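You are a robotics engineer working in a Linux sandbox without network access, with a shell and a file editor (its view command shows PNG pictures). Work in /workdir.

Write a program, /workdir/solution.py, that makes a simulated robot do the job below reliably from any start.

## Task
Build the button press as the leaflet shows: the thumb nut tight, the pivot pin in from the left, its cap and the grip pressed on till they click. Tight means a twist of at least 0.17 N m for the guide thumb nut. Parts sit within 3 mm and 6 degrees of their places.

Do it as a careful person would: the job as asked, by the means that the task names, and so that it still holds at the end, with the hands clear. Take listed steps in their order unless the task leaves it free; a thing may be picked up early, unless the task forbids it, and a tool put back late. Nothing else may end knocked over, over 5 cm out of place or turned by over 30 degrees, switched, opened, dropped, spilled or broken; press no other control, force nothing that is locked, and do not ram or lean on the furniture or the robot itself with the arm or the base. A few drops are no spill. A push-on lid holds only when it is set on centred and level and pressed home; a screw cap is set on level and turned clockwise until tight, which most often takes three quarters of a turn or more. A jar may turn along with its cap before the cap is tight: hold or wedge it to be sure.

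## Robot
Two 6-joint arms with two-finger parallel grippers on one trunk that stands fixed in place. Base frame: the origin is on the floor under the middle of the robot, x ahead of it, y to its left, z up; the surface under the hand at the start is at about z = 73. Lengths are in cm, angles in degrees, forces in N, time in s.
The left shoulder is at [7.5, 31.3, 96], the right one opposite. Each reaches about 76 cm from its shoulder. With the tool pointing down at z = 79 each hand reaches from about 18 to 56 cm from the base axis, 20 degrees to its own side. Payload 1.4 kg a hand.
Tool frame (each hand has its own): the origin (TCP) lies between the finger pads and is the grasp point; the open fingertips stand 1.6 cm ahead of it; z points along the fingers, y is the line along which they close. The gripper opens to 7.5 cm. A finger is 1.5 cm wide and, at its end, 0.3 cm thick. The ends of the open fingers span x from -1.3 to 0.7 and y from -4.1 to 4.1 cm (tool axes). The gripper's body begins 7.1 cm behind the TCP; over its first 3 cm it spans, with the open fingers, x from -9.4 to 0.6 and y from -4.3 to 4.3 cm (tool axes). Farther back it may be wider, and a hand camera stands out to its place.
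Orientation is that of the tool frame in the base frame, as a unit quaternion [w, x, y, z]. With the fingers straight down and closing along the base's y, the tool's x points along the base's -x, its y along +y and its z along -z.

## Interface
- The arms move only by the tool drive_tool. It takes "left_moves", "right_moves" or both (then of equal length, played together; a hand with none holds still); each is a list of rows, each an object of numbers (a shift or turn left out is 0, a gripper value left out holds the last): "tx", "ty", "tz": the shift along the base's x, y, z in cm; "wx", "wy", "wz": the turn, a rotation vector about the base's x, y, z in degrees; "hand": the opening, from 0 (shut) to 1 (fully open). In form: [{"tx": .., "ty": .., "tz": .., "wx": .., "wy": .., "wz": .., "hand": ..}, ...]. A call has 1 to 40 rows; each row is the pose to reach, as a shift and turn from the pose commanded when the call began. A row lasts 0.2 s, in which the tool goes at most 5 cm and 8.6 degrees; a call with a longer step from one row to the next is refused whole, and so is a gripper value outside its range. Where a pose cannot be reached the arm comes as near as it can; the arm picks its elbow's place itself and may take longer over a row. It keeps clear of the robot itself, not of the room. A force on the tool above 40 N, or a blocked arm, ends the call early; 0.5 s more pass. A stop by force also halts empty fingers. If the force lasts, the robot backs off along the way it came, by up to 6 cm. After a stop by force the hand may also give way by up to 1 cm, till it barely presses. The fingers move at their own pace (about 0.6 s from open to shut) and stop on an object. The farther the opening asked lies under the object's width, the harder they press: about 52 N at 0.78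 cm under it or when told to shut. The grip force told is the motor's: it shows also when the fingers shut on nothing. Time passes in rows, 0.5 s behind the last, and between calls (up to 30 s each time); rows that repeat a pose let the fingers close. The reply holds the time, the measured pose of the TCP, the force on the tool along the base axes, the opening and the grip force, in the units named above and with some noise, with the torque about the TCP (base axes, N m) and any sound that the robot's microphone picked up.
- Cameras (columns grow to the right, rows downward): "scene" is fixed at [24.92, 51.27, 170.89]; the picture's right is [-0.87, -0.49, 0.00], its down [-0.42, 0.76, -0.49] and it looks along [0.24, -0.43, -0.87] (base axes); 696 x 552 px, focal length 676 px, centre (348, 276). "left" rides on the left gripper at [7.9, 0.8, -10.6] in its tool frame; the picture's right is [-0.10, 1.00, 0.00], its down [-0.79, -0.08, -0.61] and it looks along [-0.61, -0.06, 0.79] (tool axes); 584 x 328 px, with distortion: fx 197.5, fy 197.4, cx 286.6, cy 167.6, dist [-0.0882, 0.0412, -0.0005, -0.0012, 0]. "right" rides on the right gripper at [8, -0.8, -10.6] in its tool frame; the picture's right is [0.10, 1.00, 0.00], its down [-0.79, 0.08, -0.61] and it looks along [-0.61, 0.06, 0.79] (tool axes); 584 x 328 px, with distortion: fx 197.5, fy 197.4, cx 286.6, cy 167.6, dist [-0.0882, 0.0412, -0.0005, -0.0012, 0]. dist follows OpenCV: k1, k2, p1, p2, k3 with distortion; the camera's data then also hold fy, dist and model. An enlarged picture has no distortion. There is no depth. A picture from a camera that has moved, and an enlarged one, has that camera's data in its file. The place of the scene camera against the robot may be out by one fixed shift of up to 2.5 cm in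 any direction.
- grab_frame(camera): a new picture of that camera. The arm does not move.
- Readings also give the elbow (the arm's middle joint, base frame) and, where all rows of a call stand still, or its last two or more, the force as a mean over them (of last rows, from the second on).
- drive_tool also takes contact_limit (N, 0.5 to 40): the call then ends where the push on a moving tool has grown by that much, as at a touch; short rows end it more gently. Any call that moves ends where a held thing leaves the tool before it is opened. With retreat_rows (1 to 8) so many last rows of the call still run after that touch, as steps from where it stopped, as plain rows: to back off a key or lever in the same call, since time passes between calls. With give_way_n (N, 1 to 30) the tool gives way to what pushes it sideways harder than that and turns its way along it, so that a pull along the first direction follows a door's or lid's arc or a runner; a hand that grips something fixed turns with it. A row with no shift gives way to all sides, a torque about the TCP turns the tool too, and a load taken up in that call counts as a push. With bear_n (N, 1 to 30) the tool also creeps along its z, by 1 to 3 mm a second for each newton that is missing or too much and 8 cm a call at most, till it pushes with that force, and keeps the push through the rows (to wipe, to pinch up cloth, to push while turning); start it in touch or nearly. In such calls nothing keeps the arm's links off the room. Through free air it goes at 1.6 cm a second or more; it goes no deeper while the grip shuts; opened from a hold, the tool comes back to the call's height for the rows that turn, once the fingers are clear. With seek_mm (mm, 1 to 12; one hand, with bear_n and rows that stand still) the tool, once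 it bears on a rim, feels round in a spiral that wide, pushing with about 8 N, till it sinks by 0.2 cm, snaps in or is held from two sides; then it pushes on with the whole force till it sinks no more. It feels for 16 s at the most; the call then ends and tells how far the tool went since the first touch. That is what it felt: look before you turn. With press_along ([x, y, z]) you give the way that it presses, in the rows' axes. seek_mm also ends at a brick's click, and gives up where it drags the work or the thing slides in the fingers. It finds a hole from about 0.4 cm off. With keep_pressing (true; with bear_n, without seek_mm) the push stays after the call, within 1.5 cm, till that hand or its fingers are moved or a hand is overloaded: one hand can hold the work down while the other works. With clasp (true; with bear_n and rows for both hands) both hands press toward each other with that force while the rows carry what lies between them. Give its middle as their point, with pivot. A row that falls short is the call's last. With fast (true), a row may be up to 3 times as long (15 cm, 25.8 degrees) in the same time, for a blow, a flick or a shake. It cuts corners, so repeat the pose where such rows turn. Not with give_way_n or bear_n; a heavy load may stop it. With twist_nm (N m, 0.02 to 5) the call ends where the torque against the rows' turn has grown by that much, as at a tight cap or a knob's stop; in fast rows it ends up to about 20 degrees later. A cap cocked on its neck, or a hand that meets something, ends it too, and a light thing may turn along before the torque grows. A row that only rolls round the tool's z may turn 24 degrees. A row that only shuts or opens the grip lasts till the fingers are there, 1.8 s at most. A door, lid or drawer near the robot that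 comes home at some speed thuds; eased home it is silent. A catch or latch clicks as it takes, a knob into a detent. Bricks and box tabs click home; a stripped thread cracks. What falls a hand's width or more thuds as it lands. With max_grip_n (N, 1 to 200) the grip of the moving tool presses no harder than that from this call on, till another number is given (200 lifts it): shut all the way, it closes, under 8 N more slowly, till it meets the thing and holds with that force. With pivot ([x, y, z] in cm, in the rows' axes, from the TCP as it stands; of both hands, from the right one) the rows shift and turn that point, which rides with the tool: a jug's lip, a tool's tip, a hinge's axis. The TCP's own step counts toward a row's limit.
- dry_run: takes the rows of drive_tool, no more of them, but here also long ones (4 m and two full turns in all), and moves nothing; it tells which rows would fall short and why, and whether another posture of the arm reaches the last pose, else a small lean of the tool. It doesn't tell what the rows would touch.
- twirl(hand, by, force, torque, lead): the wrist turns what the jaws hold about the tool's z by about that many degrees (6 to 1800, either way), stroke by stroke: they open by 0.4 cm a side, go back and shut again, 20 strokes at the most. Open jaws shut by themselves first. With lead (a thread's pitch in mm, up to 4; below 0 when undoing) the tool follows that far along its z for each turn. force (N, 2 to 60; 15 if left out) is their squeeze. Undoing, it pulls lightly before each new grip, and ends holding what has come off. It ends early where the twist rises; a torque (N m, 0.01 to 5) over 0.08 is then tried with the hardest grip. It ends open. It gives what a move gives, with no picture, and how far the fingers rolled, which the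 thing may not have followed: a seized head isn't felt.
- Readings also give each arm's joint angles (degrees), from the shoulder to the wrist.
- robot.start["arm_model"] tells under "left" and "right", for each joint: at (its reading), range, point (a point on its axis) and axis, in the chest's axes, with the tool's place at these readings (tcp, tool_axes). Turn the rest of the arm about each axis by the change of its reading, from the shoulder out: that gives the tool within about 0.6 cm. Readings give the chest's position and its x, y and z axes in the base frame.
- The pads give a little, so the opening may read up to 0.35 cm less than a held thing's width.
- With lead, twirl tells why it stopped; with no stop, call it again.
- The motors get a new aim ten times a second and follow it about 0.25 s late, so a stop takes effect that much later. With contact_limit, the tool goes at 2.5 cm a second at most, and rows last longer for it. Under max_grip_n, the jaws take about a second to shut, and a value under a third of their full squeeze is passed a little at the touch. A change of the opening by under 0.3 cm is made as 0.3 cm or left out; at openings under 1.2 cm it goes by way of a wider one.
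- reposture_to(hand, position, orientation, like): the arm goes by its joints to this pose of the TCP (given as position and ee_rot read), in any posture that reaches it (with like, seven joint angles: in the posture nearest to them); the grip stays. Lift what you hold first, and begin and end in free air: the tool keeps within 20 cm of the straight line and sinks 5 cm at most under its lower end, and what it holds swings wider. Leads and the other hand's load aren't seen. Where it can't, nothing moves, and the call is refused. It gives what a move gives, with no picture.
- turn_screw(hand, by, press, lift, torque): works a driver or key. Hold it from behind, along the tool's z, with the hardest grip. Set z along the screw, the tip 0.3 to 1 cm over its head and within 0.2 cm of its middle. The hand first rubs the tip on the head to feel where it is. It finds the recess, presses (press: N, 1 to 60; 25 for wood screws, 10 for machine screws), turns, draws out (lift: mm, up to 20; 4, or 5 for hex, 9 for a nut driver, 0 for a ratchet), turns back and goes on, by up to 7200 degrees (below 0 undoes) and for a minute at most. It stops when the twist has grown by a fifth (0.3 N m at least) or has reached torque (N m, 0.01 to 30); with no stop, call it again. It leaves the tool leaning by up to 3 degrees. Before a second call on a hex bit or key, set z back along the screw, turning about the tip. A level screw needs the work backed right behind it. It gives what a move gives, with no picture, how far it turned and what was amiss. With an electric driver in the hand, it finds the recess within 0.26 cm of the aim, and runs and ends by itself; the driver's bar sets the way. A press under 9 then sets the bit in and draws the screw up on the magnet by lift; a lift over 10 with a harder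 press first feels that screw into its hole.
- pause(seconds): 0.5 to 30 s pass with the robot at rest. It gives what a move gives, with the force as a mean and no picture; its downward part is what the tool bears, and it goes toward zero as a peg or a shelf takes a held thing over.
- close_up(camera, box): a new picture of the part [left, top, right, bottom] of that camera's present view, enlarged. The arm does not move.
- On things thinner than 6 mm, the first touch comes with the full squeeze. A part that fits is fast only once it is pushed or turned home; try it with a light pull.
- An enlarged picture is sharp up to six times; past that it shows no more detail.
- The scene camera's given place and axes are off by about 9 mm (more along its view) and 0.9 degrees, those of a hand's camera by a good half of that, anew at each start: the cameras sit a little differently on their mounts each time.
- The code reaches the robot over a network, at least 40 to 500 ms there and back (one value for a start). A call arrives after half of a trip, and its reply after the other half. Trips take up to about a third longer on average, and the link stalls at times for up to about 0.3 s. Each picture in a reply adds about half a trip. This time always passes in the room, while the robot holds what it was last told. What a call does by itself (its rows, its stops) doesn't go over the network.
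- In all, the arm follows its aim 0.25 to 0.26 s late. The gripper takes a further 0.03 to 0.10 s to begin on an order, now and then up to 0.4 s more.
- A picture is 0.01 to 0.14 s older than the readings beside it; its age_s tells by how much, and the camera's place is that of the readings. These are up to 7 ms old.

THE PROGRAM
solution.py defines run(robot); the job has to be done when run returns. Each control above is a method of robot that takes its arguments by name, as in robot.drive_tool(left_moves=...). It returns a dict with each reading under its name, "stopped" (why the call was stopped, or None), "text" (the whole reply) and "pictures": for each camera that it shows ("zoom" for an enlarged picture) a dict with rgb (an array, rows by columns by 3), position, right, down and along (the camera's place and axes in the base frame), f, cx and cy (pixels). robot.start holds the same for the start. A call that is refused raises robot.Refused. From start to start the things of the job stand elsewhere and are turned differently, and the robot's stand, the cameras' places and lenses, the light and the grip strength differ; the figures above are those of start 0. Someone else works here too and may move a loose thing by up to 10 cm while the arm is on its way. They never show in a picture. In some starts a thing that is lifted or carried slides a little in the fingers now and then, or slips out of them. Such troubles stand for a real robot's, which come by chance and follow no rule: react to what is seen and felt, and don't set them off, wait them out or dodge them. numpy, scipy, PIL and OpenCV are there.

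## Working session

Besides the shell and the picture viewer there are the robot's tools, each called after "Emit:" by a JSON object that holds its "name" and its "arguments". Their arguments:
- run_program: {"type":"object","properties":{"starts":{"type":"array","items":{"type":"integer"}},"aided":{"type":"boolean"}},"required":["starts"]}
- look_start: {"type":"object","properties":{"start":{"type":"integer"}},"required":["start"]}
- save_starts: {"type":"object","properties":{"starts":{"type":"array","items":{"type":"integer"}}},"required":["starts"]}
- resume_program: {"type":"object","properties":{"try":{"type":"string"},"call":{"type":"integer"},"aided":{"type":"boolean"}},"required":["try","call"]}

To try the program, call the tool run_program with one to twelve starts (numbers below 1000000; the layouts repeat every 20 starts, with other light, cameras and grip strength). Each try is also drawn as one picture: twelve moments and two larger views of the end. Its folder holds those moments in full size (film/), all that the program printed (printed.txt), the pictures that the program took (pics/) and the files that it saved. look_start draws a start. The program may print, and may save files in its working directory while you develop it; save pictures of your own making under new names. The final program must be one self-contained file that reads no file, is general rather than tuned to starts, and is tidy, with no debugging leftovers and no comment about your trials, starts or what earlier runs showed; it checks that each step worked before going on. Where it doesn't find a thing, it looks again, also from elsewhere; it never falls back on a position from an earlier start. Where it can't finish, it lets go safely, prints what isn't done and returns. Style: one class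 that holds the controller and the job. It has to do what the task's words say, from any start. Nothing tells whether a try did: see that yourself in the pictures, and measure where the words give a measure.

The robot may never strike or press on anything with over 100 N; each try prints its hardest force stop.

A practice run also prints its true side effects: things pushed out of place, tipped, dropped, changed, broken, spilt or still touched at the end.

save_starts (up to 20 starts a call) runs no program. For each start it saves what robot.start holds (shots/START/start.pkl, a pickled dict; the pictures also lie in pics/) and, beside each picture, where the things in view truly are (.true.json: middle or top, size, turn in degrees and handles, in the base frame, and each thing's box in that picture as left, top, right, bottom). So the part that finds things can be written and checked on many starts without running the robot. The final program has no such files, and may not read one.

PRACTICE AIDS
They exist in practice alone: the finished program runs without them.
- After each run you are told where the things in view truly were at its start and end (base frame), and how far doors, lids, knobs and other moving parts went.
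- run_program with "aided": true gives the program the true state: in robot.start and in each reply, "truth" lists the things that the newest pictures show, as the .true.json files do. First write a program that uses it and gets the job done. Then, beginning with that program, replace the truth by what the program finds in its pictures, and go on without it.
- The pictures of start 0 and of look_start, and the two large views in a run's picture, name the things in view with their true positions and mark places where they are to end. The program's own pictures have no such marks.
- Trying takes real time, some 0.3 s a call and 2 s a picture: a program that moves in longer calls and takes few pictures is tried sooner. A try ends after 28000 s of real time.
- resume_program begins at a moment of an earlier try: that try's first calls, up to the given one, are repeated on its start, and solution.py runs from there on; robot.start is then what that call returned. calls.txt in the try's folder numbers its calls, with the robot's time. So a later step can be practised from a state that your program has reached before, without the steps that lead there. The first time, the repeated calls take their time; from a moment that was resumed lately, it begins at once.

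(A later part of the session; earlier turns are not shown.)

```bash
cd /workdir; sed -n 1,330p src/d_core.py
```

```text
# ---------------------------------------------------------------- the controller and the job

# What the pictures teach, in blocks of six numbers: each arm's joint offsets, backlash, passing play,
# camera mount and the place of its load, then the places of the scene camera, the frame and the part in focus.
BLOCKS = {name: slice(6 * i, 6 * i + 6) for i, name in enumerate(
    [f'{hand} {kind}' for hand in SIDE for kind in ('joints', 'backlash', 'play', 'mount', 'load')] + ['scene', 'frame', 'focus'])}
PLAY = .13
ARM_DOUBT = [1, 1, 1, 2.5, 2.5, 3] + [.1] * 6 + [PLAY] * 6 + [.4, .4, .4, .5, .5, .5] + [0] * 6
FIRST_DOUBT = np.array(ARM_DOUBT * 2 + [1.5, 1.5, 2, 1, 1, 1] + [5, 5, .2, .1, .1, 10] + [0] * 6)
LOOSE = trust_of(1.5, 1.5, 1.5, 4, 4, 4)
FOLDED = np.array([55., -53, 133, 20, 0, 0])  # the left arm, out of the way
USUAL_LAG = np.array([[-.45, -.9, -.5, -.6, -.55, -.3], [.45, .7, .6, .5, .55, .3]])  # degrees, turning down and up


class PressBuilder:
    def __init__(self, robot):
        self.robot = robot
        self.state, self.spread = 0 * FIRST_DOUBT, np.diag(FIRST_DOUBT ** 2)
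        self.read, self.gap, self.grip, self.heard = {}, {}, {}, ''
        self.flank = {hand: np.zeros(6) for hand in SIDE}
        self.note(robot.start)
        self.aim = {hand: forward(hand, q) for hand, q in self.read.items()}
        self.lag = {hand: USUAL_LAG.copy() for hand in SIDE}
        self.lens = robot.start['pictures']
        self.mounts = {hand: inverse(self.aim[hand]) @ self.told_camera(self.lens[hand]) for hand in SIDE}
        self.white = {name: np.median(lens['rgb'], (0, 1)) for name, lens in self.lens.items()}
        self.frame_anchor, self.front = None, 0.
        self.loose, self.last_seen = {}, {}
        self.seated, self.tried, self.fast, self.faint = {}, set(), set(), set()
        self.held, self.focus = {}, None
        self.fixtures, self.unsure, self.refuted = [], [], []
        self.failed = {hand: [] for hand in SIDE}
        self.random = np.random.default_rng(0)

    # ------------------------------------------------------------ readings and estimates

    def note(self, reply):
        """Takes in the readings of a reply."""
        self.heard += ''.join(line for line in reply.get('text', '').splitlines() if line.startswith('heard'))
        for hand in SIDE:
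            if hand + '_position' in reply:
                R = Rotation.from_quat(np.roll(reply[hand + '_ee_rot'], -1)).as_matrix()
                self.note_pose(hand, pose(R, reply[hand + '_position']))
                self.gap[hand], self.grip[hand] = reply[hand + '_finger_gap'], reply[hand + '_gripper_force']
        return reply

    def note_pose(self, hand, T):
        q = joints_for(hand, T)[0]
        kept = np.exp(-np.maximum(np.abs(q - self.read.get(hand, q)) - .08, 0) / 3)
        play = BLOCKS[hand + ' play']
        self.state[play] *= kept
        self.spread[play] *= kept[:, None]
        self.spread[:, play] *= kept
        self.spread[play, play] += np.diag(PLAY ** 2 * (1 - kept ** 2))
        self.read[hand] = q

    @staticmethod
    def told_camera(picture):
        axes = np.array([picture['right'], picture['down'], picture['along']]).T
        return pose(Rotation.from_matrix(axes).as_matrix(), picture['position'])

    def note_flanks(self, hand):
        """Works out on which side of its backlash each joint's torque holds it."""
        q = self.read[hand]
        lead = joints_for(hand, self.aim[hand])[0] - q - self.lag[hand].mean(0)
        torque = STIFFNESS * np.radians(lead + give(hand, q, (-3.8, 0, -10), 7.5 * Z)) + [0, 5, 4, 0, 0, 0]
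        self.flank[hand] = np.tanh(torque / .25)

    def offsets(self, hand):
        return self.state[BLOCKS[hand + ' joints']]

    def joints(self, hand, state=None):
        """The true joint angles."""
        state = self.state if state is None else state
        offsets, backlash, play = (state[..., BLOCKS[f'{hand} {kind}']] for kind in ('joints', 'backlash', 'play'))
        return self.read[hand] + offsets + play - (.2 + backlash) * self.flank[hand]

    def lead(self, hand):
        """By how much each joint's aim leads it."""
        return joints_for(hand, self.aim[hand])[0] + self.offsets(hand) - self.joints(hand)

    def tool(self, hand):
        return forward(hand, self.joints(hand))

    def mount(self, hand, state=None):
        return nudge(self.mounts[hand], (self.state if state is None else state)[..., BLOCKS[hand + ' mount']])

    def camera(self, name, state=None):
        state = self.state if state is None else state
        if name == 'scene':
            return nudge(self.told_camera(self.lens[name]), state[..., BLOCKS[name]])
        return forward(name, self.joints(name, state)) @ self.mount(name, state)

    def frame(self, state=None):
        return nudge(self.frame_anchor, (self.state if state is None else state)[..., BLOCKS['frame']])

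    def level(self):
        """The table's height."""
        return TABLE if self.frame_anchor is None else self.frame()[2, 3]

    def unsettle_frame(self, cm, degrees, guess=None):
        """Allows for the frame having slid or turned on the table."""
        block = BLOCKS['frame']
        if guess is not None:
            slid = between(self.frame(), guess)
            self.frame_anchor = self.frame() @ pose(turn(2, slid[5]), [slid[0], slid[1], 0])
            self.state[block] = 0
        self.spread[block, block] += np.diag([cm, cm, 0, 0, 0, degrees]) ** 2

    def work(self, state=None):
        """The frame's pose, shifted as far as the part in focus is off its seat."""
        state = self.state if state is None else state
        seat = PARTS[self.focus].seat if self.focus else np.eye(4)
        return nudge(self.frame(state) @ seat, state[..., BLOCKS['focus']]) @ inverse(seat)

    def focus_on(self, name):
        """Has the pictures correct the place of that seated part from now on, or of none."""
        self.focus, block = name, BLOCKS['focus']
        self.state[block] = self.spread[block] = self.spread[:, block] = 0
        if name:
            self.state[block] = between(PARTS[name].seat, self.seated[name])
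            self.unsettle_focus(1)

    def focus_kind(self):
        return 'pinned lever' if self.focus == 'lever' and 'pin' in self.fast else self.focus

    def unsettle_focus(self, share):
        if self.focus:
            self.spread[BLOCKS['focus'], BLOCKS['focus']] += np.diag(np.multiply(DRIFT[self.focus_kind()], share) ** 2)

    def learn(self, predict, seen, information, floor):
        """Kalman update from a pose seen by a camera; a pose that is too surprising is refused."""
        noise = np.linalg.inv(information + .01 * LOOSE) + floor
        state, steps = self.state.copy(), .01 * np.r_[np.zeros((1, len(self.state))), np.eye(len(self.state))]
        for _ in range(3):
            errors = between(seen, predict(state + steps))
            J = (errors[1:] - errors[0]).T / .01
            surprise = J @ (state - self.state) - errors[0]
            weight = np.linalg.inv(J @ self.spread @ J.T + noise)
            gain = self.spread @ J.T @ weight
            state = self.state + gain @ surprise
        if surprise @ weight @ surprise > 45:
            return False
        rest = np.eye(len(state)) - gain @ J
        self.state, self.spread = state, rest @ self.spread @ rest.T + gain @ noise @ gain.T
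        return True

    def learn_part(self, view, match, place, name):
        """Kalman update from the match of a small part; place tells its pose for a state."""
        measured = inverse(view['camera']) @ match.pose
        sight = inverse(measured)[:3, 3]
        floor = np.diag(np.r_[VAGUE.get(name, [.02] * 3), .3, .3, .3]) ** 2
        floor[:3, :3] += np.outer(sight, sight) * .013 ** 2
        floor[3:, 3:] += np.eye(3) - np.outer(unit(sight), unit(sight))
        return self.learn(lambda state: inverse(self.camera(view['name'], state)) @ place(state), measured, match.information, floor)

    def load(self, hand, state=None):
        """The pose of the part in a hand."""
        state = self.state if state is None else state
        return nudge(self.camera(hand, state) @ self.held[hand][1], state[..., BLOCKS[hand + ' load']])

    def in_hand(self, hand):
        """The held part's pose in tool axes."""
        return inverse(self.tool(hand)) @ self.load(hand)

    def slip(self, hand, cm, degrees):
        """Covariance of a slip of the held part between the fingers."""
        pinch, lever = np.array(PARTS[self.held[hand][0]].hold) + .7 * Z, np.eye(6)
        lever[:3, 3:] = np.radians(np.cross(pinch, np.eye(3))).T
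        J = lever @ np.kron(np.eye(2), self.in_hand(hand)[:3, :3].T) * [cm, .25 * cm, cm, .35 * degrees, degrees, .35 * degrees]
        return J @ J.T

    def unsettle_load(self, hand, cm, degrees):
        block = BLOCKS[hand + ' load']
        self.spread[block, block] += self.slip(hand, cm, degrees)

    def note_load(self, hand, name, T):
        """Starts the estimate of a part that the fingers have closed on at T."""
        block, P = BLOCKS[hand + ' load'], inverse(self.tool(hand)) @ T
        self.held[hand] = name, inverse(self.mount(hand)) @ shift(-apply(P, PARTS[name].hold + .55 * Z) * Y) @ P
        self.state[block] = self.spread[block] = self.spread[:, block] = 0
        self.unsettle_load(hand, .2, 1.5)

    def place_of(self, name):
        """Where a part is now."""
        for hand, (held, _) in self.held.items():
            if held == name:
                return self.load(hand)
        return self.frame() @ self.seated[name] if name in self.seated else self.loose[name]

    # ------------------------------------------------------------ pictures

    def look(self, name, point=None, radius=0.):
        """A view of that camera, enlarged so that it shows about radius cm around the point."""
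        lens = self.lens[name]
        size = np.array(lens['rgb'].shape[1::-1])
        middle = half = size / 2
        if point is not None:
            seen = apply(inverse(self.camera(name)), point)
            seen[2] = max(seen[2], 3.)
            ray = seen[:2] / seen[2]
            k1, k2 = lens.get('dist', (0, 0))[:2]
            squared = min(ray @ ray, 2.)
            half = size / 2 * np.clip(2 * lens['f'] * radius / seen[2] / size[1], 1 / 6, 1)
            middle = [lens['cx'], lens['cy']] + lens['f'] * ray * (1 + k1 * squared + k2 * squared ** 2)
            middle = np.clip(middle, half, size - half)
        box = [int(round(edge)) for edge in np.r_[middle - half, middle + half]]
        picture = self.note(self.robot.close_up(camera=name, box=box))['pictures']['zoom']
        if name in SIDE:
            self.note_pose(name, self.told_camera(picture) @ inverse(self.mounts[name]))
        view = dict(make_view(picture, self.camera(name)), name=name)
        if point is None:
            table = WORK_AREA[in_view(view, WORK_AREA)]
            if len(table) > 100:
                self.white[name] = np.median(view['rgb'][tuple(project(view, table).astype(int).T[::-1])], 0)
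        return dict(view, white=self.white[name])

    def cover(self, camera, without=()):
        """What may hide things from a camera."""
        hands = [] if 'arms' in without else SIDE
        shapes = [moved(self.tool(hand), finger_shape(self.gap[hand])) for hand in hands]
        shapes += [shadow_of(self.arm_boxes(hand, shy=0)[1:]) for hand in hands if hand != camera]
        known = [*self.seated, *self.loose, *(name for name, _ in self.held.values())]
        shapes += [moved(self.place_of(name), PARTS[name].shape) for name in known if name not in without]
        if 'frame' not in without and self.frame_anchor is not None:
            shapes.append(moved(self.frame(), FRAME_SHAPE))
        return join(*shapes)

    def covered(self, view, *without):
        return dict(view, camera=self.camera(view['name']), cover=self.cover(view['name'], without))

    def see_frame(self, view, reach=0., guess=None):
        """Corrects the estimates from the frame's edges in a view; reach is how far off they, or a guess, may be.

        Only a wide view, searched 2 cm or more, is believed when it says that the frame has moved."""
        name, T, view = view['name'], self.frame() if guess is None else guess, self.covered(view, 'frame')
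        matches = [fit(FRAME_SHAPE, T, view, LOOSE, (7, 4, 2, 1)),
                   search(FRAME_SHAPE, [T], view, 1.2, trust_of(.5, .5, .5, .7, .7, .7), (0, 3, 14), cell=3, tries=2)]
        if reach or max(match.score for match in matches) < .4:
            eye = view['camera']
            rolled = [eye @ pose(turn(2, a), 2.3 * step * Z) @ inverse(eye) @ T
                      for a in (0, -2.5, 2.5, -5, 5) for step in np.arange(-(reach // 2), reach // 2 + 1)]
            matches.append(search(FRAME_SHAPE, rolled, view, max(reach, 1.2), LOOSE, (0, 3, 14), cell=3, tries=5))
        match = max(matches, key=lambda match: match.score - .006 * np.linalg.norm(between(T, match.pose)[3:]))
        if match.score < .36 or match.count < 60:
            return False
        measured = inverse(view['camera']) @ match.pose
        for _ in range(2):
            if self.learn(lambda state: inverse(self.camera(name, state)) @ self.frame(state), measured,
                          match.information, np.diag([.01, .01, .01, .03, .03, .03]) ** 2):
                return True
            if match.score < .45 or reach < 2:
                break
            self.unsettle_frame(.7, 3)
        return False

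    def look_at_frame(self, hand, point, radius, reach=0.):
        """Sees the frame around a point with a hand's camera, in a wider view if need be."""
        return self.see_frame(self.look(hand, point, radius), reach) or self.see_frame(self.look(hand, point, 20), 2.)

    def see_focus(self, camera, point, radius, reach=.5):
        """Corrects the place of the part in focus; tells whether it is there, or None if the camera can't see its place."""
        name = self.focus
        part, view = PARTS[name], self.covered(self.look(camera, point, radius), name)
        guesses = self.work() @ part.seat @ pose(turn(2, [0, -1.5, 1.5, -3, 3] if name == 'lever' else [0]))
        if len(outline(part.shape, guesses[0], view)) < 40:
            return None
        match = search(part.shape, guesses, view, reach, trust_of(*DRIFT[name]), part.hold, tries=4 + len(guesses))
        seen = match.score > .36 and match.count > 25 and self.learn_part(
            view, match, lambda state: self.work(state) @ part.seat, self.focus_kind())
        self.seated[name] = nudge(part.seat, self.state[BLOCKS['focus']])
        return seen

    def see_fingers(self, hand):
        """Corrects the hand camera's mount from a view of the fingers."""
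        view = self.look(hand, apply(self.tool(hand), (0, 0, -.5)), 3.6)
        guesses = [shift(view['camera'][:3, 2] * depth) @ self.tool(hand) for depth in (0, -.6, .6)]
        match = search(finger_edges(self.gap[hand]), guesses, view, 1.2, trust_of(.5, .5, .5, .6, .6, .6), (0, 0, 0), cell=4)
        return match.score > .6 and self.learn(lambda state: inverse(self.mount(hand, state)), inverse(view['camera']) @ match.pose,
                                                match.information, np.diag([.03, .02, .03, .15, .15, .15]) ** 2)

    # ------------------------------------------------------------ free room

    def arm_boxes(self, hand, q=None, shy=1.):
        """Boxes around an arm; shy adds the room that the robot itself keeps around its links."""
        q = self.joints(hand) if q is None else q
        side, wide = SIDE[hand], self.gap[hand] / 2
        boxes = [box_of((-2.5, .7), (-wide - .8, wide + .8), (-1.4, 1.6)), box_of((-6, .7), (-wide - 2, wide + 2), (-4, -1.4)),
                 box_of((-9.4, .7), (-max(4.3, wide + 3.3), max(4.3, wide + 3.3)), (-10.1, -4)), post(3.4, (-21, -10), -4.4),
                 box_of((7.3, 10.1), (.8 * side - 1.4, .8 * side + 1.4), (-13.1, -10.3)), box_of((-1, 8), (-1, 1), (-13, -11.8))]
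        knots = arm_balls(hand, q)[[0, 5, 6, 11, 12, 13]]
        knots[5] += .6 * shy * (knots[5] - knots[4])
        radii = np.array([4.5, 6, 5.3, 3.6, 3.6]) + shy * np.array([1.5, 1.5, 1.5, .9, .9])
        return boxes_at(forward(hand, q), boxes) + [bar(*link) for link in zip(knots, knots[1:], radii)]

    def obstacles(self, hand, without=()):
        """Boxes around all that this hand must not touch."""
        boxes = [box_of((0, 120), (-120, 120), (50, self.level())), *TRUNK, *self.fixtures]
        if 'frame' not in without and self.frame_anchor is not None:
            boxes += boxes_at(self.frame(), FRAME_BOXES)
        if 'arm' not in without:
            boxes += self.arm_boxes(OTHER[hand])
        for name in [*self.seated, *self.loose]:
            if name not in without:
                boxes += boxes_at(self.place_of(name), PARTS[name].boxes)
        return boxes

    def unknown(self):
        """The room that things not yet found may take."""
        return [box_of((0, 120), (-120, 120), (50, self.level() + TALLEST))] if self.missing() else []

    def load_balls(self, hand):
        """Balls along the part that a hand holds."""
        if hand not in self.held:
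            return np.zeros((0, 5))
        rows = []
        for box in boxes_at(self.in_hand(hand), PARTS[self.held[hand][0]].boxes):
            radius = box.half.min()
            spans = [np.linspace(radius - half, half - radius, 1 + int(2 * half / max(radius, 1)) * (half > radius)) for half in box.half]
            rows += [(*p, radius, .3) for p in apply(box.pose, np.stack(np.meshgrid(*spans), -1).reshape(-1, 3))]
        return np.array(rows)

    def room(self, hand, q, gap, boxes, loaded=False):
        """Spare room at joint angles: as a share of what is ample for close work, and in cm."""
        balls = hand_balls(hand, gap)
        camera = len(balls) - 1
        if loaded:
            balls = np.r_[balls, self.load_balls(hand)]
        links, points = arm_balls(hand, q), apply(forward(hand, q), balls[:, :3])
        spare = distance(np.concatenate([points, links[..., 3:, :]], -2), boxes) - np.r_[balls[:, 3], [LINK_RADIUS] * 11]
```

```bash
cd /workdir; sed -n 330,650p src/d_core.py
```

```text
        spare = distance(np.concatenate([points, links[..., 3:, :]], -2), boxes) - np.r_[balls[:, 3], [LINK_RADIUS] * 11]
        share = (spare / np.r_[balls[:, 4], [1.5] * 11]).min(-1)
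        to_forearm = np.linalg.norm(links[..., 6:12, :] - points[..., camera, None, :], axis=-1).min(-1) - 6
        upper = links[..., 5:6, :] - links[..., :1, :]
        points = points - links[..., :1, :]
        points -= upper * np.clip((points * upper).sum(-1, keepdims=True) / UPPER_ARM ** 2, 0, 1)
        to_upper_arm = (np.linalg.norm(points, axis=-1) - balls[:, 3]).min(-1) - LINK_RADIUS
        return np.min([share, to_forearm, to_upper_arm / 1.5], 0), np.min([spare.min(-1), 7 * to_forearm, to_upper_arm], 0)

    def spare_angle(self, hand, q):
        q = q - self.offsets(hand)
        return np.minimum(np.minimum(q - LOWEST, HIGHEST - q).min(-1), (q[..., 2] - ELBOW_BEND - 18) / 2)

    def reach(self, hand, T):
        """Joint angles for true tool poses, and the degrees that are spare."""
        q, spare = joints_for(hand, T)
        return q, np.where(spare < -10, spare, self.spare_angle(hand, q))

    def way_out(self, hand, q, gap, boxes):
        """A short straight way from close work to free air."""
        T = forward(hand, q)
        share, cm = self.room(hand, q, gap, boxes, True)
        if cm > 2:
            return q[None]
        back = -T[:3, 2]
        flat = unit(back * [1, 1, 0])
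        ways = unit([back, Z, back + Z, flat + .3 * Z, flat, back + .6 * T[:3, 0], back - .6 * T[:3, 0], -X + .3 * Z, -X + Z])
        qs, spare = self.reach(hand, shift(ways[:, None] * np.arange(15)[:, None]) @ T)
        shares, cms = self.room(hand, qs, gap, boxes, True)
        good = np.minimum.accumulate(np.minimum(spare - min(1, spare[0, 0]), shares - min(.1, share - .2)), 1) >= 0
        worth = np.where(good, np.minimum(cms, 2.2) + np.minimum.accumulate(np.minimum(shares, 1), 1) - .03 * np.arange(15), -99)
        way, steps = np.unravel_index(worth.argmax(), worth.shape)
        return qs[way, :steps + 1]

    def route(self, hand, start, goal, gap, boxes):
        """Corners of a way through free air between two postures, found by trees that grow from both ends."""
        ends = np.array([start, goal])
        worlds = [(world, self.room(hand, ends, gap, world, True)[1]) for world in (boxes, self.unknown()) if world]
        margin, ceiling = 3., forward(hand, ends)[:, 2, 3].max() + 3

        def inland(qs):
            """How far a load is from where it could fall off the table, or far."""
            x, y, z = forward(hand, qs)[:, :3, 3].T
            return np.c_[x - TABLE_FRONT - 3, 50 - np.abs(y), ceiling - z] * (hand in self.held)

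        def advance(a, b):
            """The farthest posture on the straight way from a to b up to which there is room."""
            qs = np.linspace(a, b, 3 + int(np.abs((b - a) * SWEEP).sum() / 3.5))
            for first in range(1, len(qs), 12):
                part = qs[first:first + 12]
                gain = margin ** 2 / 120 * np.abs(part[:, None] - ends).max(2) - .25
                free = np.all([self.room(hand, part, gap, world, True)[1] > np.minimum(margin, (at_ends + gain).min(1))
                               for world, at_ends in worlds], 0) & (inland(part) > np.minimum(inland(ends).min(0), 0) - 1).all(1)
                if not free.all():
                    return qs[max(first + free.argmin() - 2, 0)]
            return b

        def straightened(way):
            for last in range(len(way) - 1, 0, -1):
                if last == 1 or advance(way[0], way[last]) is way[last]:
                    return way[:1] + straightened(way[last:])
            return way

        if advance(start, goal) is goal:
            return [start, goal]
        trees = [[start]], [[goal]]
        for attempt in range(700):
            margin, width, ceiling = max(3 - attempt / 200, 1.2), min(12 + attempt / 4, 45), ceiling + .06
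            via = start + self.random.random() * (goal - start) + width * (self.random.normal(size=6) - [0, .5, 0, 0, 0, 0])
            via, ways = np.clip(via, np.maximum(LOWEST + 5, [-100, -90, 36, -90, -90, -120]), np.minimum(HIGHEST - 5, [100] + [180] * 5)), []
            for tree in trees[::(-1) ** attempt]:
                way = min(tree, key=lambda way: np.sum(((way[-1] - via) * SWEEP) ** 2))
                reached = advance(way[-1], via)
                if reached is not via and np.abs(reached - way[-1]).max() < 2:
                    break
                tree.append(way + [reached])
                ways.append(tree[-1])
                via = reached
            if len(ways) == 2 and ways[0][-1] is ways[1][-1]:
                out, back = ways[::(-1) ** attempt]
                way = straightened(out + back[-2::-1])
                way = [q for a, b in zip(way, way[1:]) for q in np.linspace(a, b, 4)[:3]] + [goal]
                return straightened(straightened(way[::-1])[::-1])
        raise Trouble(f'no free way for the {hand} hand')

    # ------------------------------------------------------------ motion

    def drive(self, aims, gaps=None, **options):
        """Plays aims (for each hand, poses as the motors read them) and gaps as rows; tells whether all were played."""
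        count = len(next(iter(aims.values())))
        paths, sources = {hand: [] for hand in aims}, []
        for i in range(count):
            steps = {hand: (paths[hand][-1] if i else self.aim[hand], aims[hand][i]) for hand in aims}
            sizes = np.array([np.linalg.norm(between(*step).reshape(2, 3), axis=1) for step in steps.values()])
            sources += [i] * (1 + int((sizes / [4.8, 8.3]).max()))
            for hand, step in steps.items():
                paths[hand] += list(blend(*step, sources.count(i)))
        for first in range(0, len(sources), 40):
            moves, chunk = {}, slice(first, first + 40)
            for hand, path in paths.items():
                rows, origin = np.array(path[chunk]), self.aim[hand]
                values = np.c_[rows[:, :3, 3] - origin[:3, 3], rotvec(rows[:, :3, :3] @ origin[:3, :3].T)]
                if gaps and hand in gaps:
                    values = np.c_[values, np.clip(np.broadcast_to(gaps[hand], count)[sources[chunk]] / FULL_GAP, 0, 1)]
                moves[hand + '_moves'] = [dict(zip(('tx', 'ty', 'tz', 'wx', 'wy', 'wz', 'hand'), row)) for row in values.tolist()]
            try:
                reply = self.note(self.robot.drive_tool(**moves, **options))
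            except self.robot.Refused as refusal:
                raise Trouble(f'a move was refused: {refusal}') from refusal
            short = 'out of reach' in reply['text']
            for hand, path in paths.items():
                self.aim[hand] = forward(hand, self.read[hand]) if reply['stopped'] or short else path[chunk][-1]
                if short:
                    self.aim_here(hand, reply)
                self.note_flanks(hand)
            if reply['stopped'] or short:
                return False
        return True

    def aim_here(self, hand, reply):
        """Makes the pose that a reply tells of the commanded one."""
        try:
            self.note(self.robot.reposture_to(hand=hand, position=reply[hand + '_position'], orientation=reply[hand + '_ee_rot'],
                                              like=reply[hand + '_joint angles']))
        except self.robot.Refused:
            self.aim[hand] = forward(hand, self.read[hand] + self.lag[hand].mean(0))

    def burden(self, hand, q):
        """By how much the joints' aims must lead to bear the held part."""
        if hand not in self.held:
            return np.zeros(6)
        name = self.held[hand][0]
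        return give(hand, q, apply(self.in_hand(hand), balance_of(name)), WEIGHT[name] * Z)

    def aims_for(self, hand, qs):
        """Joint aims that lead the joints through qs by as much as their friction and their load hold them back."""
        at = self.joints(hand) - self.offsets(hand)
        aim = at + self.lag[hand].mean(0)
        aims, ways = [], np.zeros(6)
        for q in qs - self.offsets(hand):
            going = np.abs(q - at) > .06
            ways = np.where(going, np.sign(q - at), ways)
            at = np.where(going, q, at)
            aim = np.where(going, at + np.where(ways > 0, self.lag[hand][1], self.lag[hand][0]), aim)
            aims.append(np.clip(aim + self.burden(hand, at), LOWEST, HIGHEST))
        return np.array(aims), ways

    def follow(self, hand, qs, gap=None, free=True, **options):
        """Goes through joint angles, a row each; in free air it learns how far the joints lag."""
        before = self.joints(hand)
        aims, ways = self.aims_for(hand, qs)
        done = self.drive({hand: forward(hand, aims)}, None if gap is None else {hand: gap}, **options)
        if done and free:
            lag, lead = self.lag[hand], self.lead(hand) - self.burden(hand, self.joints(hand))
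            for j in np.flatnonzero(ways):
                edge = int(ways[j] > 0)
                stuck = abs(self.joints(hand)[j] - before[j]) < .12 and len(qs) < 3
                change = np.clip(lead[j] - lag[edge, j], -.6, .6)
                lag[:, j] += change * np.where(np.arange(2) == edge, .5, 0 if stuck else .2)
                lag[1 - edge, j] = lag[edge, j] - ways[j] * np.clip(lag[1, j] - lag[0, j], .3, 3)
            np.clip(lag, -2.5, 2.5, lag)
        return done

    def paced(self, hand, corners, speed, boxes=()):
        """Rows along a way through joint angles, starting and ending gently, and slower near the boxes."""
        dense = np.vstack([np.linspace(a, b, 30) for a, b in zip(corners, corners[1:])])
        T = forward(hand, dense)
        steps = between(T[:-1], T[1:]).reshape(-1, 2, 3)
        speed = speed * np.clip(self.room(hand, dense[1:], self.gap[hand], boxes, True)[1] / 5, .45, 1)
        length = np.r_[0, np.cumsum((np.linalg.norm(steps, axis=2) / [4.4, 7.6]).max(1) / speed + 1e-9)]
        count = int(np.ceil(length[-1] + 1.2))
        pace = np.minimum(np.minimum(np.arange(count) + 1, count - np.arange(count)) * .4, 1)
        marks = np.cumsum(pace) / pace.sum() * length[-1]
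        return np.array([np.interp(marks, length, column) for column in dense.T]).T

    def travel(self, hand, goal, gap=None, without=()):
        """Goes to a posture around all obstacles, and sets the fingers' gap on the way."""
        boxes = self.obstacles(hand, without)
        self.lag[hand] = np.clip(self.lag[hand], USUAL_LAG - .5, USUAL_LAG + .5)
        for _ in range(3):
            out = self.way_out(hand, self.joints(hand), self.gap[hand], boxes)
            into = self.way_out(hand, goal, self.gap[hand] if gap is None else gap, boxes)[::-1]
            corners = self.route(hand, out[-1], into[0], max(self.gap[hand], gap or 0), boxes)
            first = self.paced(hand, out, .4) if len(out) > 1 else out[:0]
            rest = self.paced(hand, corners, .45 if hand in self.held else 1., boxes)
            rest = np.r_[rest, self.paced(hand, into, .3)] if len(into) > 1 else rest
            if gap is None or not len(first):
                done = self.follow(hand, np.r_[first, rest], gap)
            else:
                done = self.follow(hand, first) and self.follow(hand, rest, gap)
            if done:
                return
            self.check_load(hand)
        raise Trouble(f'the {hand} hand was stopped on its way')

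    def check_load(self, hand):
        if hand in self.held:
            name = self.held[hand][0]
            if self.gap[hand] < max(width_of(name, inverse(self.in_hand(hand))) - .7, .2):
                self.forget(name)
                raise Lost(f'the {name} slipped out of the {hand} hand')

    def slide(self, hand, T, step=.8, gap=None, free=True, **options):
        """Moves the tool straight to a pose."""
        here = self.tool(hand)
        size = np.linalg.norm(between(here, T).reshape(2, 3), axis=1) / [step, 4 * step]
        return self.follow(hand, joints_for(hand, blend(here, T, 1 + int(size.max())))[0], gap, free, **options)

    def correct(self, hand, T, point, axis, within):
        """One small step that takes a point of the tool to where the pose T has it; False if it is there already.

        Joints stick below a fifth of a degree, so only those with more to do are moved."""
        weight = np.diag([1 / within] * 3 + [1 / .9] * 3)
        if axis is not None:
            weight[:3, :3] -= .6 * np.outer(axis, axis) / within
        q, here = self.joints(hand), self.tool(hand)
        error = weight @ np.r_[apply(T, point) - apply(here, point), rotvec(T[:3, :3] @ here[:3, :3].T)]
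        J, choices = weight @ jacobian(hand, q, point), []
        for pattern in range(1, 64):
            used = (pattern >> np.arange(6)) & 1 > 0
            step = np.zeros(6)
            step[used] = np.linalg.lstsq(J[:, used], error, rcond=1e-3)[0]
            if np.abs(step[used]).min() > .17:
                choices.append((np.sum((error - J @ step) ** 2) + .13 ** 2 * np.sum(J[:, used] ** 2), step))
        if not choices or np.linalg.norm(error.reshape(2, 3), axis=1).max() < 1:
            return False
        self.follow(hand, q[None] + min(choices, key=lambda choice: choice[0])[1])
        return True

    def settle(self, hand, T, point=(0, 0, 0), axis=None, within=.06, tries=4):
        """Corrects the tool till a point of it is where the pose T has it; along axis it may be further off."""
        for _ in range(tries):
            if not self.correct(hand, T, point, axis, within):
                break

    def push(self, hand, T, point, forces, torque=(0, 0, 0), **options):
        """Aims at the tool poses T while a point of the tool pushes with the forces, a row each."""
        return self.drive({hand: self.pushing(hand, T, point, forces, torque)}, **options)

    def pushing(self, hand, T, point, forces, torque=(0, 0, 0)):
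        qs = np.broadcast_to(joints_for(hand, T)[0], (len(forces), 6))
        leads = [give(hand, q, point, *load) for q, *load in zip(qs, forces, np.broadcast_to(torque, (len(qs), 3)))]
        return forward(hand, np.clip(self.aims_for(hand, qs)[0] + leads, LOWEST, HIGHEST))

    def trace(self, hand, T, P, keys):
        """Moves the pose P, which rides with the tool, by keys of: rows, shift and turn from T, and force, in the axes of T."""
        keys = np.array([np.r_[0, between(T, self.tool(hand) @ P), 0, 0, 0], *keys], float)
        marks = np.cumsum(keys[:, 0])
        rows = np.array([np.interp(np.arange(1, marks[-1] + 1), marks, column) for column in keys.T[1:]]).T
        self.push(hand, nudge(T, rows[:, :6]) @ inverse(P), P[:3, 3], rows[:, 6:] @ T[:3, :3].T)

    def set_gap(self, hand, gap, **options):
        self.drive({hand: self.aim[hand][None]}, {hand: gap}, **options)

    def gripping(self, hand):
        return self.gap[hand] > .5 and self.grip[hand] > 5

    def park(self, hand):
        """Folds an arm away to its side, and the other one first if that is in its way."""
        other, folded = OTHER[hand], {arm: FOLDED * [side, 1, 1, 1, 1, 1] for arm, side in SIDE.items()}
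        blocked = self.room(hand, folded[hand], self.gap[hand], self.arm_boxes(other))[1] < 2 and not self.gripping(other)
        for arm in [other] * int(blocked) + [hand]:
            if np.abs(self.joints(arm) - folded[arm]).max() > 8:
                self.travel(arm, folded[arm])

    def park_both(self):
        """Folds both arms away, as far as they get."""
        for hand in [*SIDE] * 2:
            with suppress(Trouble):
                self.park(hand)

    # ------------------------------------------------------------ viewpoints

    def viewpoints(self, hand, point, distances, count=400, without=()):
        """Postures in free air from which the hand's camera looks at a point."""
        draw = self.random.uniform
        R = tool_axes(heading(point - arm_base(hand)) + draw(-70, 70, count), draw(-5, 75, count), draw(-90, 90, count))
        eye = (pose(R) @ self.mount(hand))[:, :3]
        sight = unit(eye[..., 2] - .25 * eye[..., 1])
        q, spare = self.reach(hand, pose(R, point - sight * draw(*distances, (count, 1)) - eye[..., 3]))
        q = q[spare > 5]
        return q[self.room(hand, q, self.gap[hand], self.obstacles(hand, without) + self.unknown(), True)[1] > 3]

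    def calibrate(self, hand, count=5):
        """Learns an arm's errors from views of its fingers and of the frame."""
        centre = apply(self.frame(), (0, 4, 13))
        choices = self.viewpoints(hand, centre, (23, 32), 900)
        choices = choices[forward(hand, choices)[:, 2, 3] > TABLE + 19]
        taken, good, mounted = [], 0, False
        while good < count:
            if len(taken) > good + 3 or not len(choices):
                raise Trouble(f'the {hand} camera does not see the frame')
            near = np.abs(choices - self.joints(hand)).max(1)
            novel = np.min([np.linalg.norm((choices - q) * [2, 1, 1, 1, 1.3, .8], axis=1) for q in taken], 0) if taken else 0
            taken.append(choices[np.argmax(novel - .5 * near)])
            self.travel(hand, taken[-1], 5.)
            mounted = mounted or self.see_fingers(hand)
            good += self.see_frame(self.look(hand, centre, 13), 5. if good < 2 else 0.)

    def watch(self, hand, goal, point, marks, anew):
        """Puts the free hand where its camera sees a point and some marks near it across this hand's line of sight.

        It keeps clear of this arm, also when that has gone on to the goal posture."""
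        helper, arm = OTHER[hand], self.arm_boxes(hand) + self.arm_boxes(hand, goal)
        solids, line = self.cover(helper, [self.held[hand][0], self.focus])['solids'], point - self.camera(hand)[:3, 3]
        last = point - self.camera(helper)[:3, 3]

        def worth(q):
            eye = (forward(helper, q) @ self.mount(helper))[:3, 3]
            seen = 1 - hidden(marks, eye, solids).mean() - .5 * (anew and angle(point - eye, last) < 25)
            return 3 * seen + np.sin(np.radians(angle(point - eye, line))) - np.linalg.norm(point - eye) / 30

        here = apply(inverse(self.camera(helper)), point)
        if (np.abs(here[:2] / here[2] + [0, .3]).max() < .4 and here[2] > 0 and worth(self.joints(helper)) > 2.9
                and self.room(helper, self.joints(helper), self.gap[helper], arm)[1] > 3):
            return
        choices = self.viewpoints(helper, point, (16, 27), 700)
        choices = choices[self.room(helper, choices, self.gap[helper], arm, True)[1] > 3.5][:60]
        for q in sorted(choices, key=lambda q: np.abs(q - self.joints(helper)).max() / 300 - worth(q))[:1]:
            self.travel(helper, q, 6.)
```

```bash
cd /workdir; for r in 157 159; do echo == $r; grep -B28 -m1 "TROUBLE.*pin" runs/052_start$r/log.txt | grep -v "frame ok" | sed 's/lag.*//' | cut -c1-220; done; echo == 142;  grep -B28 -m1 "TROUBLE.*cap" runs/052_start142/log.txt | grep -v "frame ok" | sed 's/lag.*//' | cut -c1-220
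```

```text
== 157
[#597 t=1026 real=1463 cpu=124] survey 6 pics; sought [] errors {} frame [ 47.24 -11.49 -87.74] ([48.0, -11.2], -88.0, 0)
[#597 t=1026 real=1463 cpu=124] STEP pin
[#597 t=1026 real=1463 cpu=125] plan pin left 20 w 2.02 skew 0 cost 0.2 None
   v288 pin loose 0.66 [-0.11  0.01 -0.11]
   v289 pin loose 0.65 [ 0.05  0.04 -0.05]
   v290 left held True 0.66 [0.04 0.14 0.05] [0.38 0.1  0.03]
[#605 t=1040 real=1473 cpu=125] take left pin True gap 1.84 [-22.  41.  82.  38.   0.   1.]
   v292 left held True 0.78 [ 0.01 -0.    0.02] [-0.   -0.06 -0.03]
   v294 right held True 0.52 [ 0.09  0.   -0.02] [ 0.03  0.14 -0.4 ]
   settle in 4
   v296 left held True 0.77 [-0.01  0.    0.01] [0.   0.02 0.06]
   v298 right held True 0.55 [ 0.01 -0.03 -0.02] [ 0.02  0.05 -0.11]
   settle in 4
   #625 rub_in [ 0.03 -0.02  5.35] -> [-0.07 -0.07  4.52  0.15 -0.04 -1.17] 
[#625 t=1070 real=1523 cpu=127] enter ['left'] None
   #626 lower [-0.07 -0.07  4.52] -> [-0.11 -0.03  3.76  0.12  0.37 -0.31] 
   #627 lower [-0.11 -0.03  3.76] -> [-0.09 -0.04  3.62 -0.03  0.77 -0.07] 
   #628 rock [-0.09 -0.04  3.62] -> [-0.02 -0.    3.77  0.22  0.51 -0.12] 
   #629 lower [-0.02 -0.    3.77] -> [0.02 0.05 3.69 0.2  0.52 0.17] 
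   #630 rock [0.02 0.05 3.69] -> [ 0.   -0.03  3.73  0.34  0.2   0.08] 
   #631 lower [ 0.   -0.03  3.73] -> [0.04 0.09 3.67 0.21 0.23 0.35] 
   #632 rock [0.04 0.09 3.67] -> [ 0.01 -0.01  3.73  0.15  0.25  0.23] 
   #633 lower [ 0.01 -0.01  3.73] -> [0.04 0.07 3.66 0.23 0.22 0.09] 
[#633 t=1087 real=1583 cpu=127] lower ['left'] False
[#633 t=1087 real=1583 cpu=127] TROUBLE pin the pin sticks
== 159
[#811 t=1331 real=2053 cpu=218] STEP pin
[#811 t=1331 real=2053 cpu=218] plan pin left 30 w 2.02 skew 0 cost 0.3 None
   v382 pin loose 0.61 [-0.24  0.04  0.11]
   v383 pin loose 0.64 [0.02 0.22 0.08]
   settle in 3
   v384 left held True 0.64 [0.16 0.09 0.06] [ 0.08 -0.87  0.05]
[#823 t=1348 real=2063 cpu=218] take left pin True gap 1.85 [-14.  53.  63.  35.  -3.  -4.]
   v386 left held True 0.73 [0.03 0.02 0.01] [-0.   -0.14 -0.14]
   v388 right held True 0.46 [-0.08 -0.1  -0.01] [ 0.    0.01 -0.17]
   settle in 4
   v390 left held True 0.72 [ 0.01 -0.01 -0.  ] [ 0.   -0.03 -0.06]
   v392 right held True 0.44 [ 0.03  0.01 -0.01] [ 0.   -0.01  0.06]
   settle in 4
   #843 rub_in [-0.02  0.    5.35] -> [ 0.    0.14  4.55  0.28 -0.08 -0.15] 
[#843 t=1378 real=2103 cpu=220] enter ['left'] None
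   #844 lower [0.   0.14 4.55] -> [-0.08  0.1   3.74  0.12  0.07  0.32] 
   #845 lower [-0.08  0.1   3.74] -> [ 0.15 -0.06  3.59 -0.03  0.07  0.14] 
   #846 rock [ 0.15 -0.06  3.59] -> [ 0.27 -0.05  3.78  0.3   0.01 -0.09] 
   #847 lower [ 0.27 -0.05  3.78] -> [ 0.18 -0.    3.65  0.09  0.22  0.3 ] 
   #848 rock [ 0.18 -0.    3.65] -> [ 0.19 -0.06  3.79  0.22 -0.19  0.24] 
   #849 lower [ 0.19 -0.06  3.79] -> [ 0.22 -0.08  3.6  -0.27 -0.05  0.25] 
   #850 rock [ 0.22 -0.08  3.6 ] -> [ 0.22 -0.08  3.76  0.1  -0.6  -0.2 ] 
   #851 lower [ 0.22 -0.08  3.76] -> [ 0.21 -0.06  3.59 -0.21 -0.17  0.51] 
[#851 t=1395 real=2152 cpu=220] lower ['left'] False
[#851 t=1395 real=2152 cpu=220] TROUBLE pin the pin sticks
== 142
   settle in 4
   v374 right held True 0.58 [-0.01  0.    0.  ] [0.   0.05 0.01]
   v376 left held None 0.00 [0. 0. 0.] [0. 0. 0.]
   settle in 4
   #785 rub_in [-0.03  0.02  1.19] -> [ 0.13 -0.12  0.47 -0.02  0.28  0.47] 
[#785 t=1314 real=2090 cpu=200] enter ['right'] None
   #786 lower [ 0.13 -0.12  0.47] -> [0.05 0.02 0.28 0.23 0.17 0.24] 
   #787 rock [0.05 0.02 0.28] -> [ 0.08 -0.04  0.32  0.33  0.51  0.1 ] 
   #788 lower [ 0.08 -0.04  0.32] -> [ 0.08 -0.05  0.29  0.26  0.38  0.27] 
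   #789 rock [ 0.08 -0.05  0.29] -> [ 0.07 -0.03  0.31  0.14  0.01  0.14] 
   #790 lower [ 0.07 -0.03  0.31] -> [ 0.08  0.02  0.27  0.19 -0.12  0.06] 
[#790 t=1325 real=2121 cpu=200] lower ['right'] True
   press True l at [-3.7   5.58 22.77] q [-18.  40. 103. -51. -71.  10.] maxlead [3.1 0.1 0.4 2.1 0.8 0.7] r at [ 4.02  5.61 22.75] q [  8.  35. 127. -68.  47. -92.] maxlead [3.7 0.3 0.5 0.1 4.7 0. ]
   press True l at [-3.7   5.58 22.7 ] q [-18.  41. 103. -52. -71.  11.] maxlead [6.  0.8 0.6 2.4 1.3 0.2] r at [ 4.03  5.68 22.77] q [  8.  35. 127. -68.  47. -92.] maxlead [6.6 0.  0.5 0.1 7.9 0.1]
   press True l at [-3.74  5.6  22.82] q [-18.  40. 103. -51. -71.   9.] maxlead [8.1 0.8 1.1 3.8 1.6 0.6] r at [ 4.02  5.58 22.78] q [  8.  35. 127. -68.  46. -92.] maxlead [ 8.7  0.5  0.5  0.9 10.6  0.4]
[#793 t=1334 real=2145 cpu=201] press ['right', 'left'] None
   v378 right held True 0.55 [-0.06  0.06 -0.  ] [ 0.    0.11 -0.09]
   v380 left held None 0.00 [0. 0. 0.] [0. 0. 0.]
   v382 right focus cap True 0.50 [ 0.15  0.02  0.3  -0.41  0.65 -0.  ]
   v384 right focus cap True 0.39 [ 0.14 -0.02  0.33 -0.18  0.76 -0.  ]
[#810 t=1351 real=2170 cpu=203] see_seated ['cap'] False
[#810 t=1351 real=2170 cpu=203] TROUBLE cap the cap does not sit well
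```

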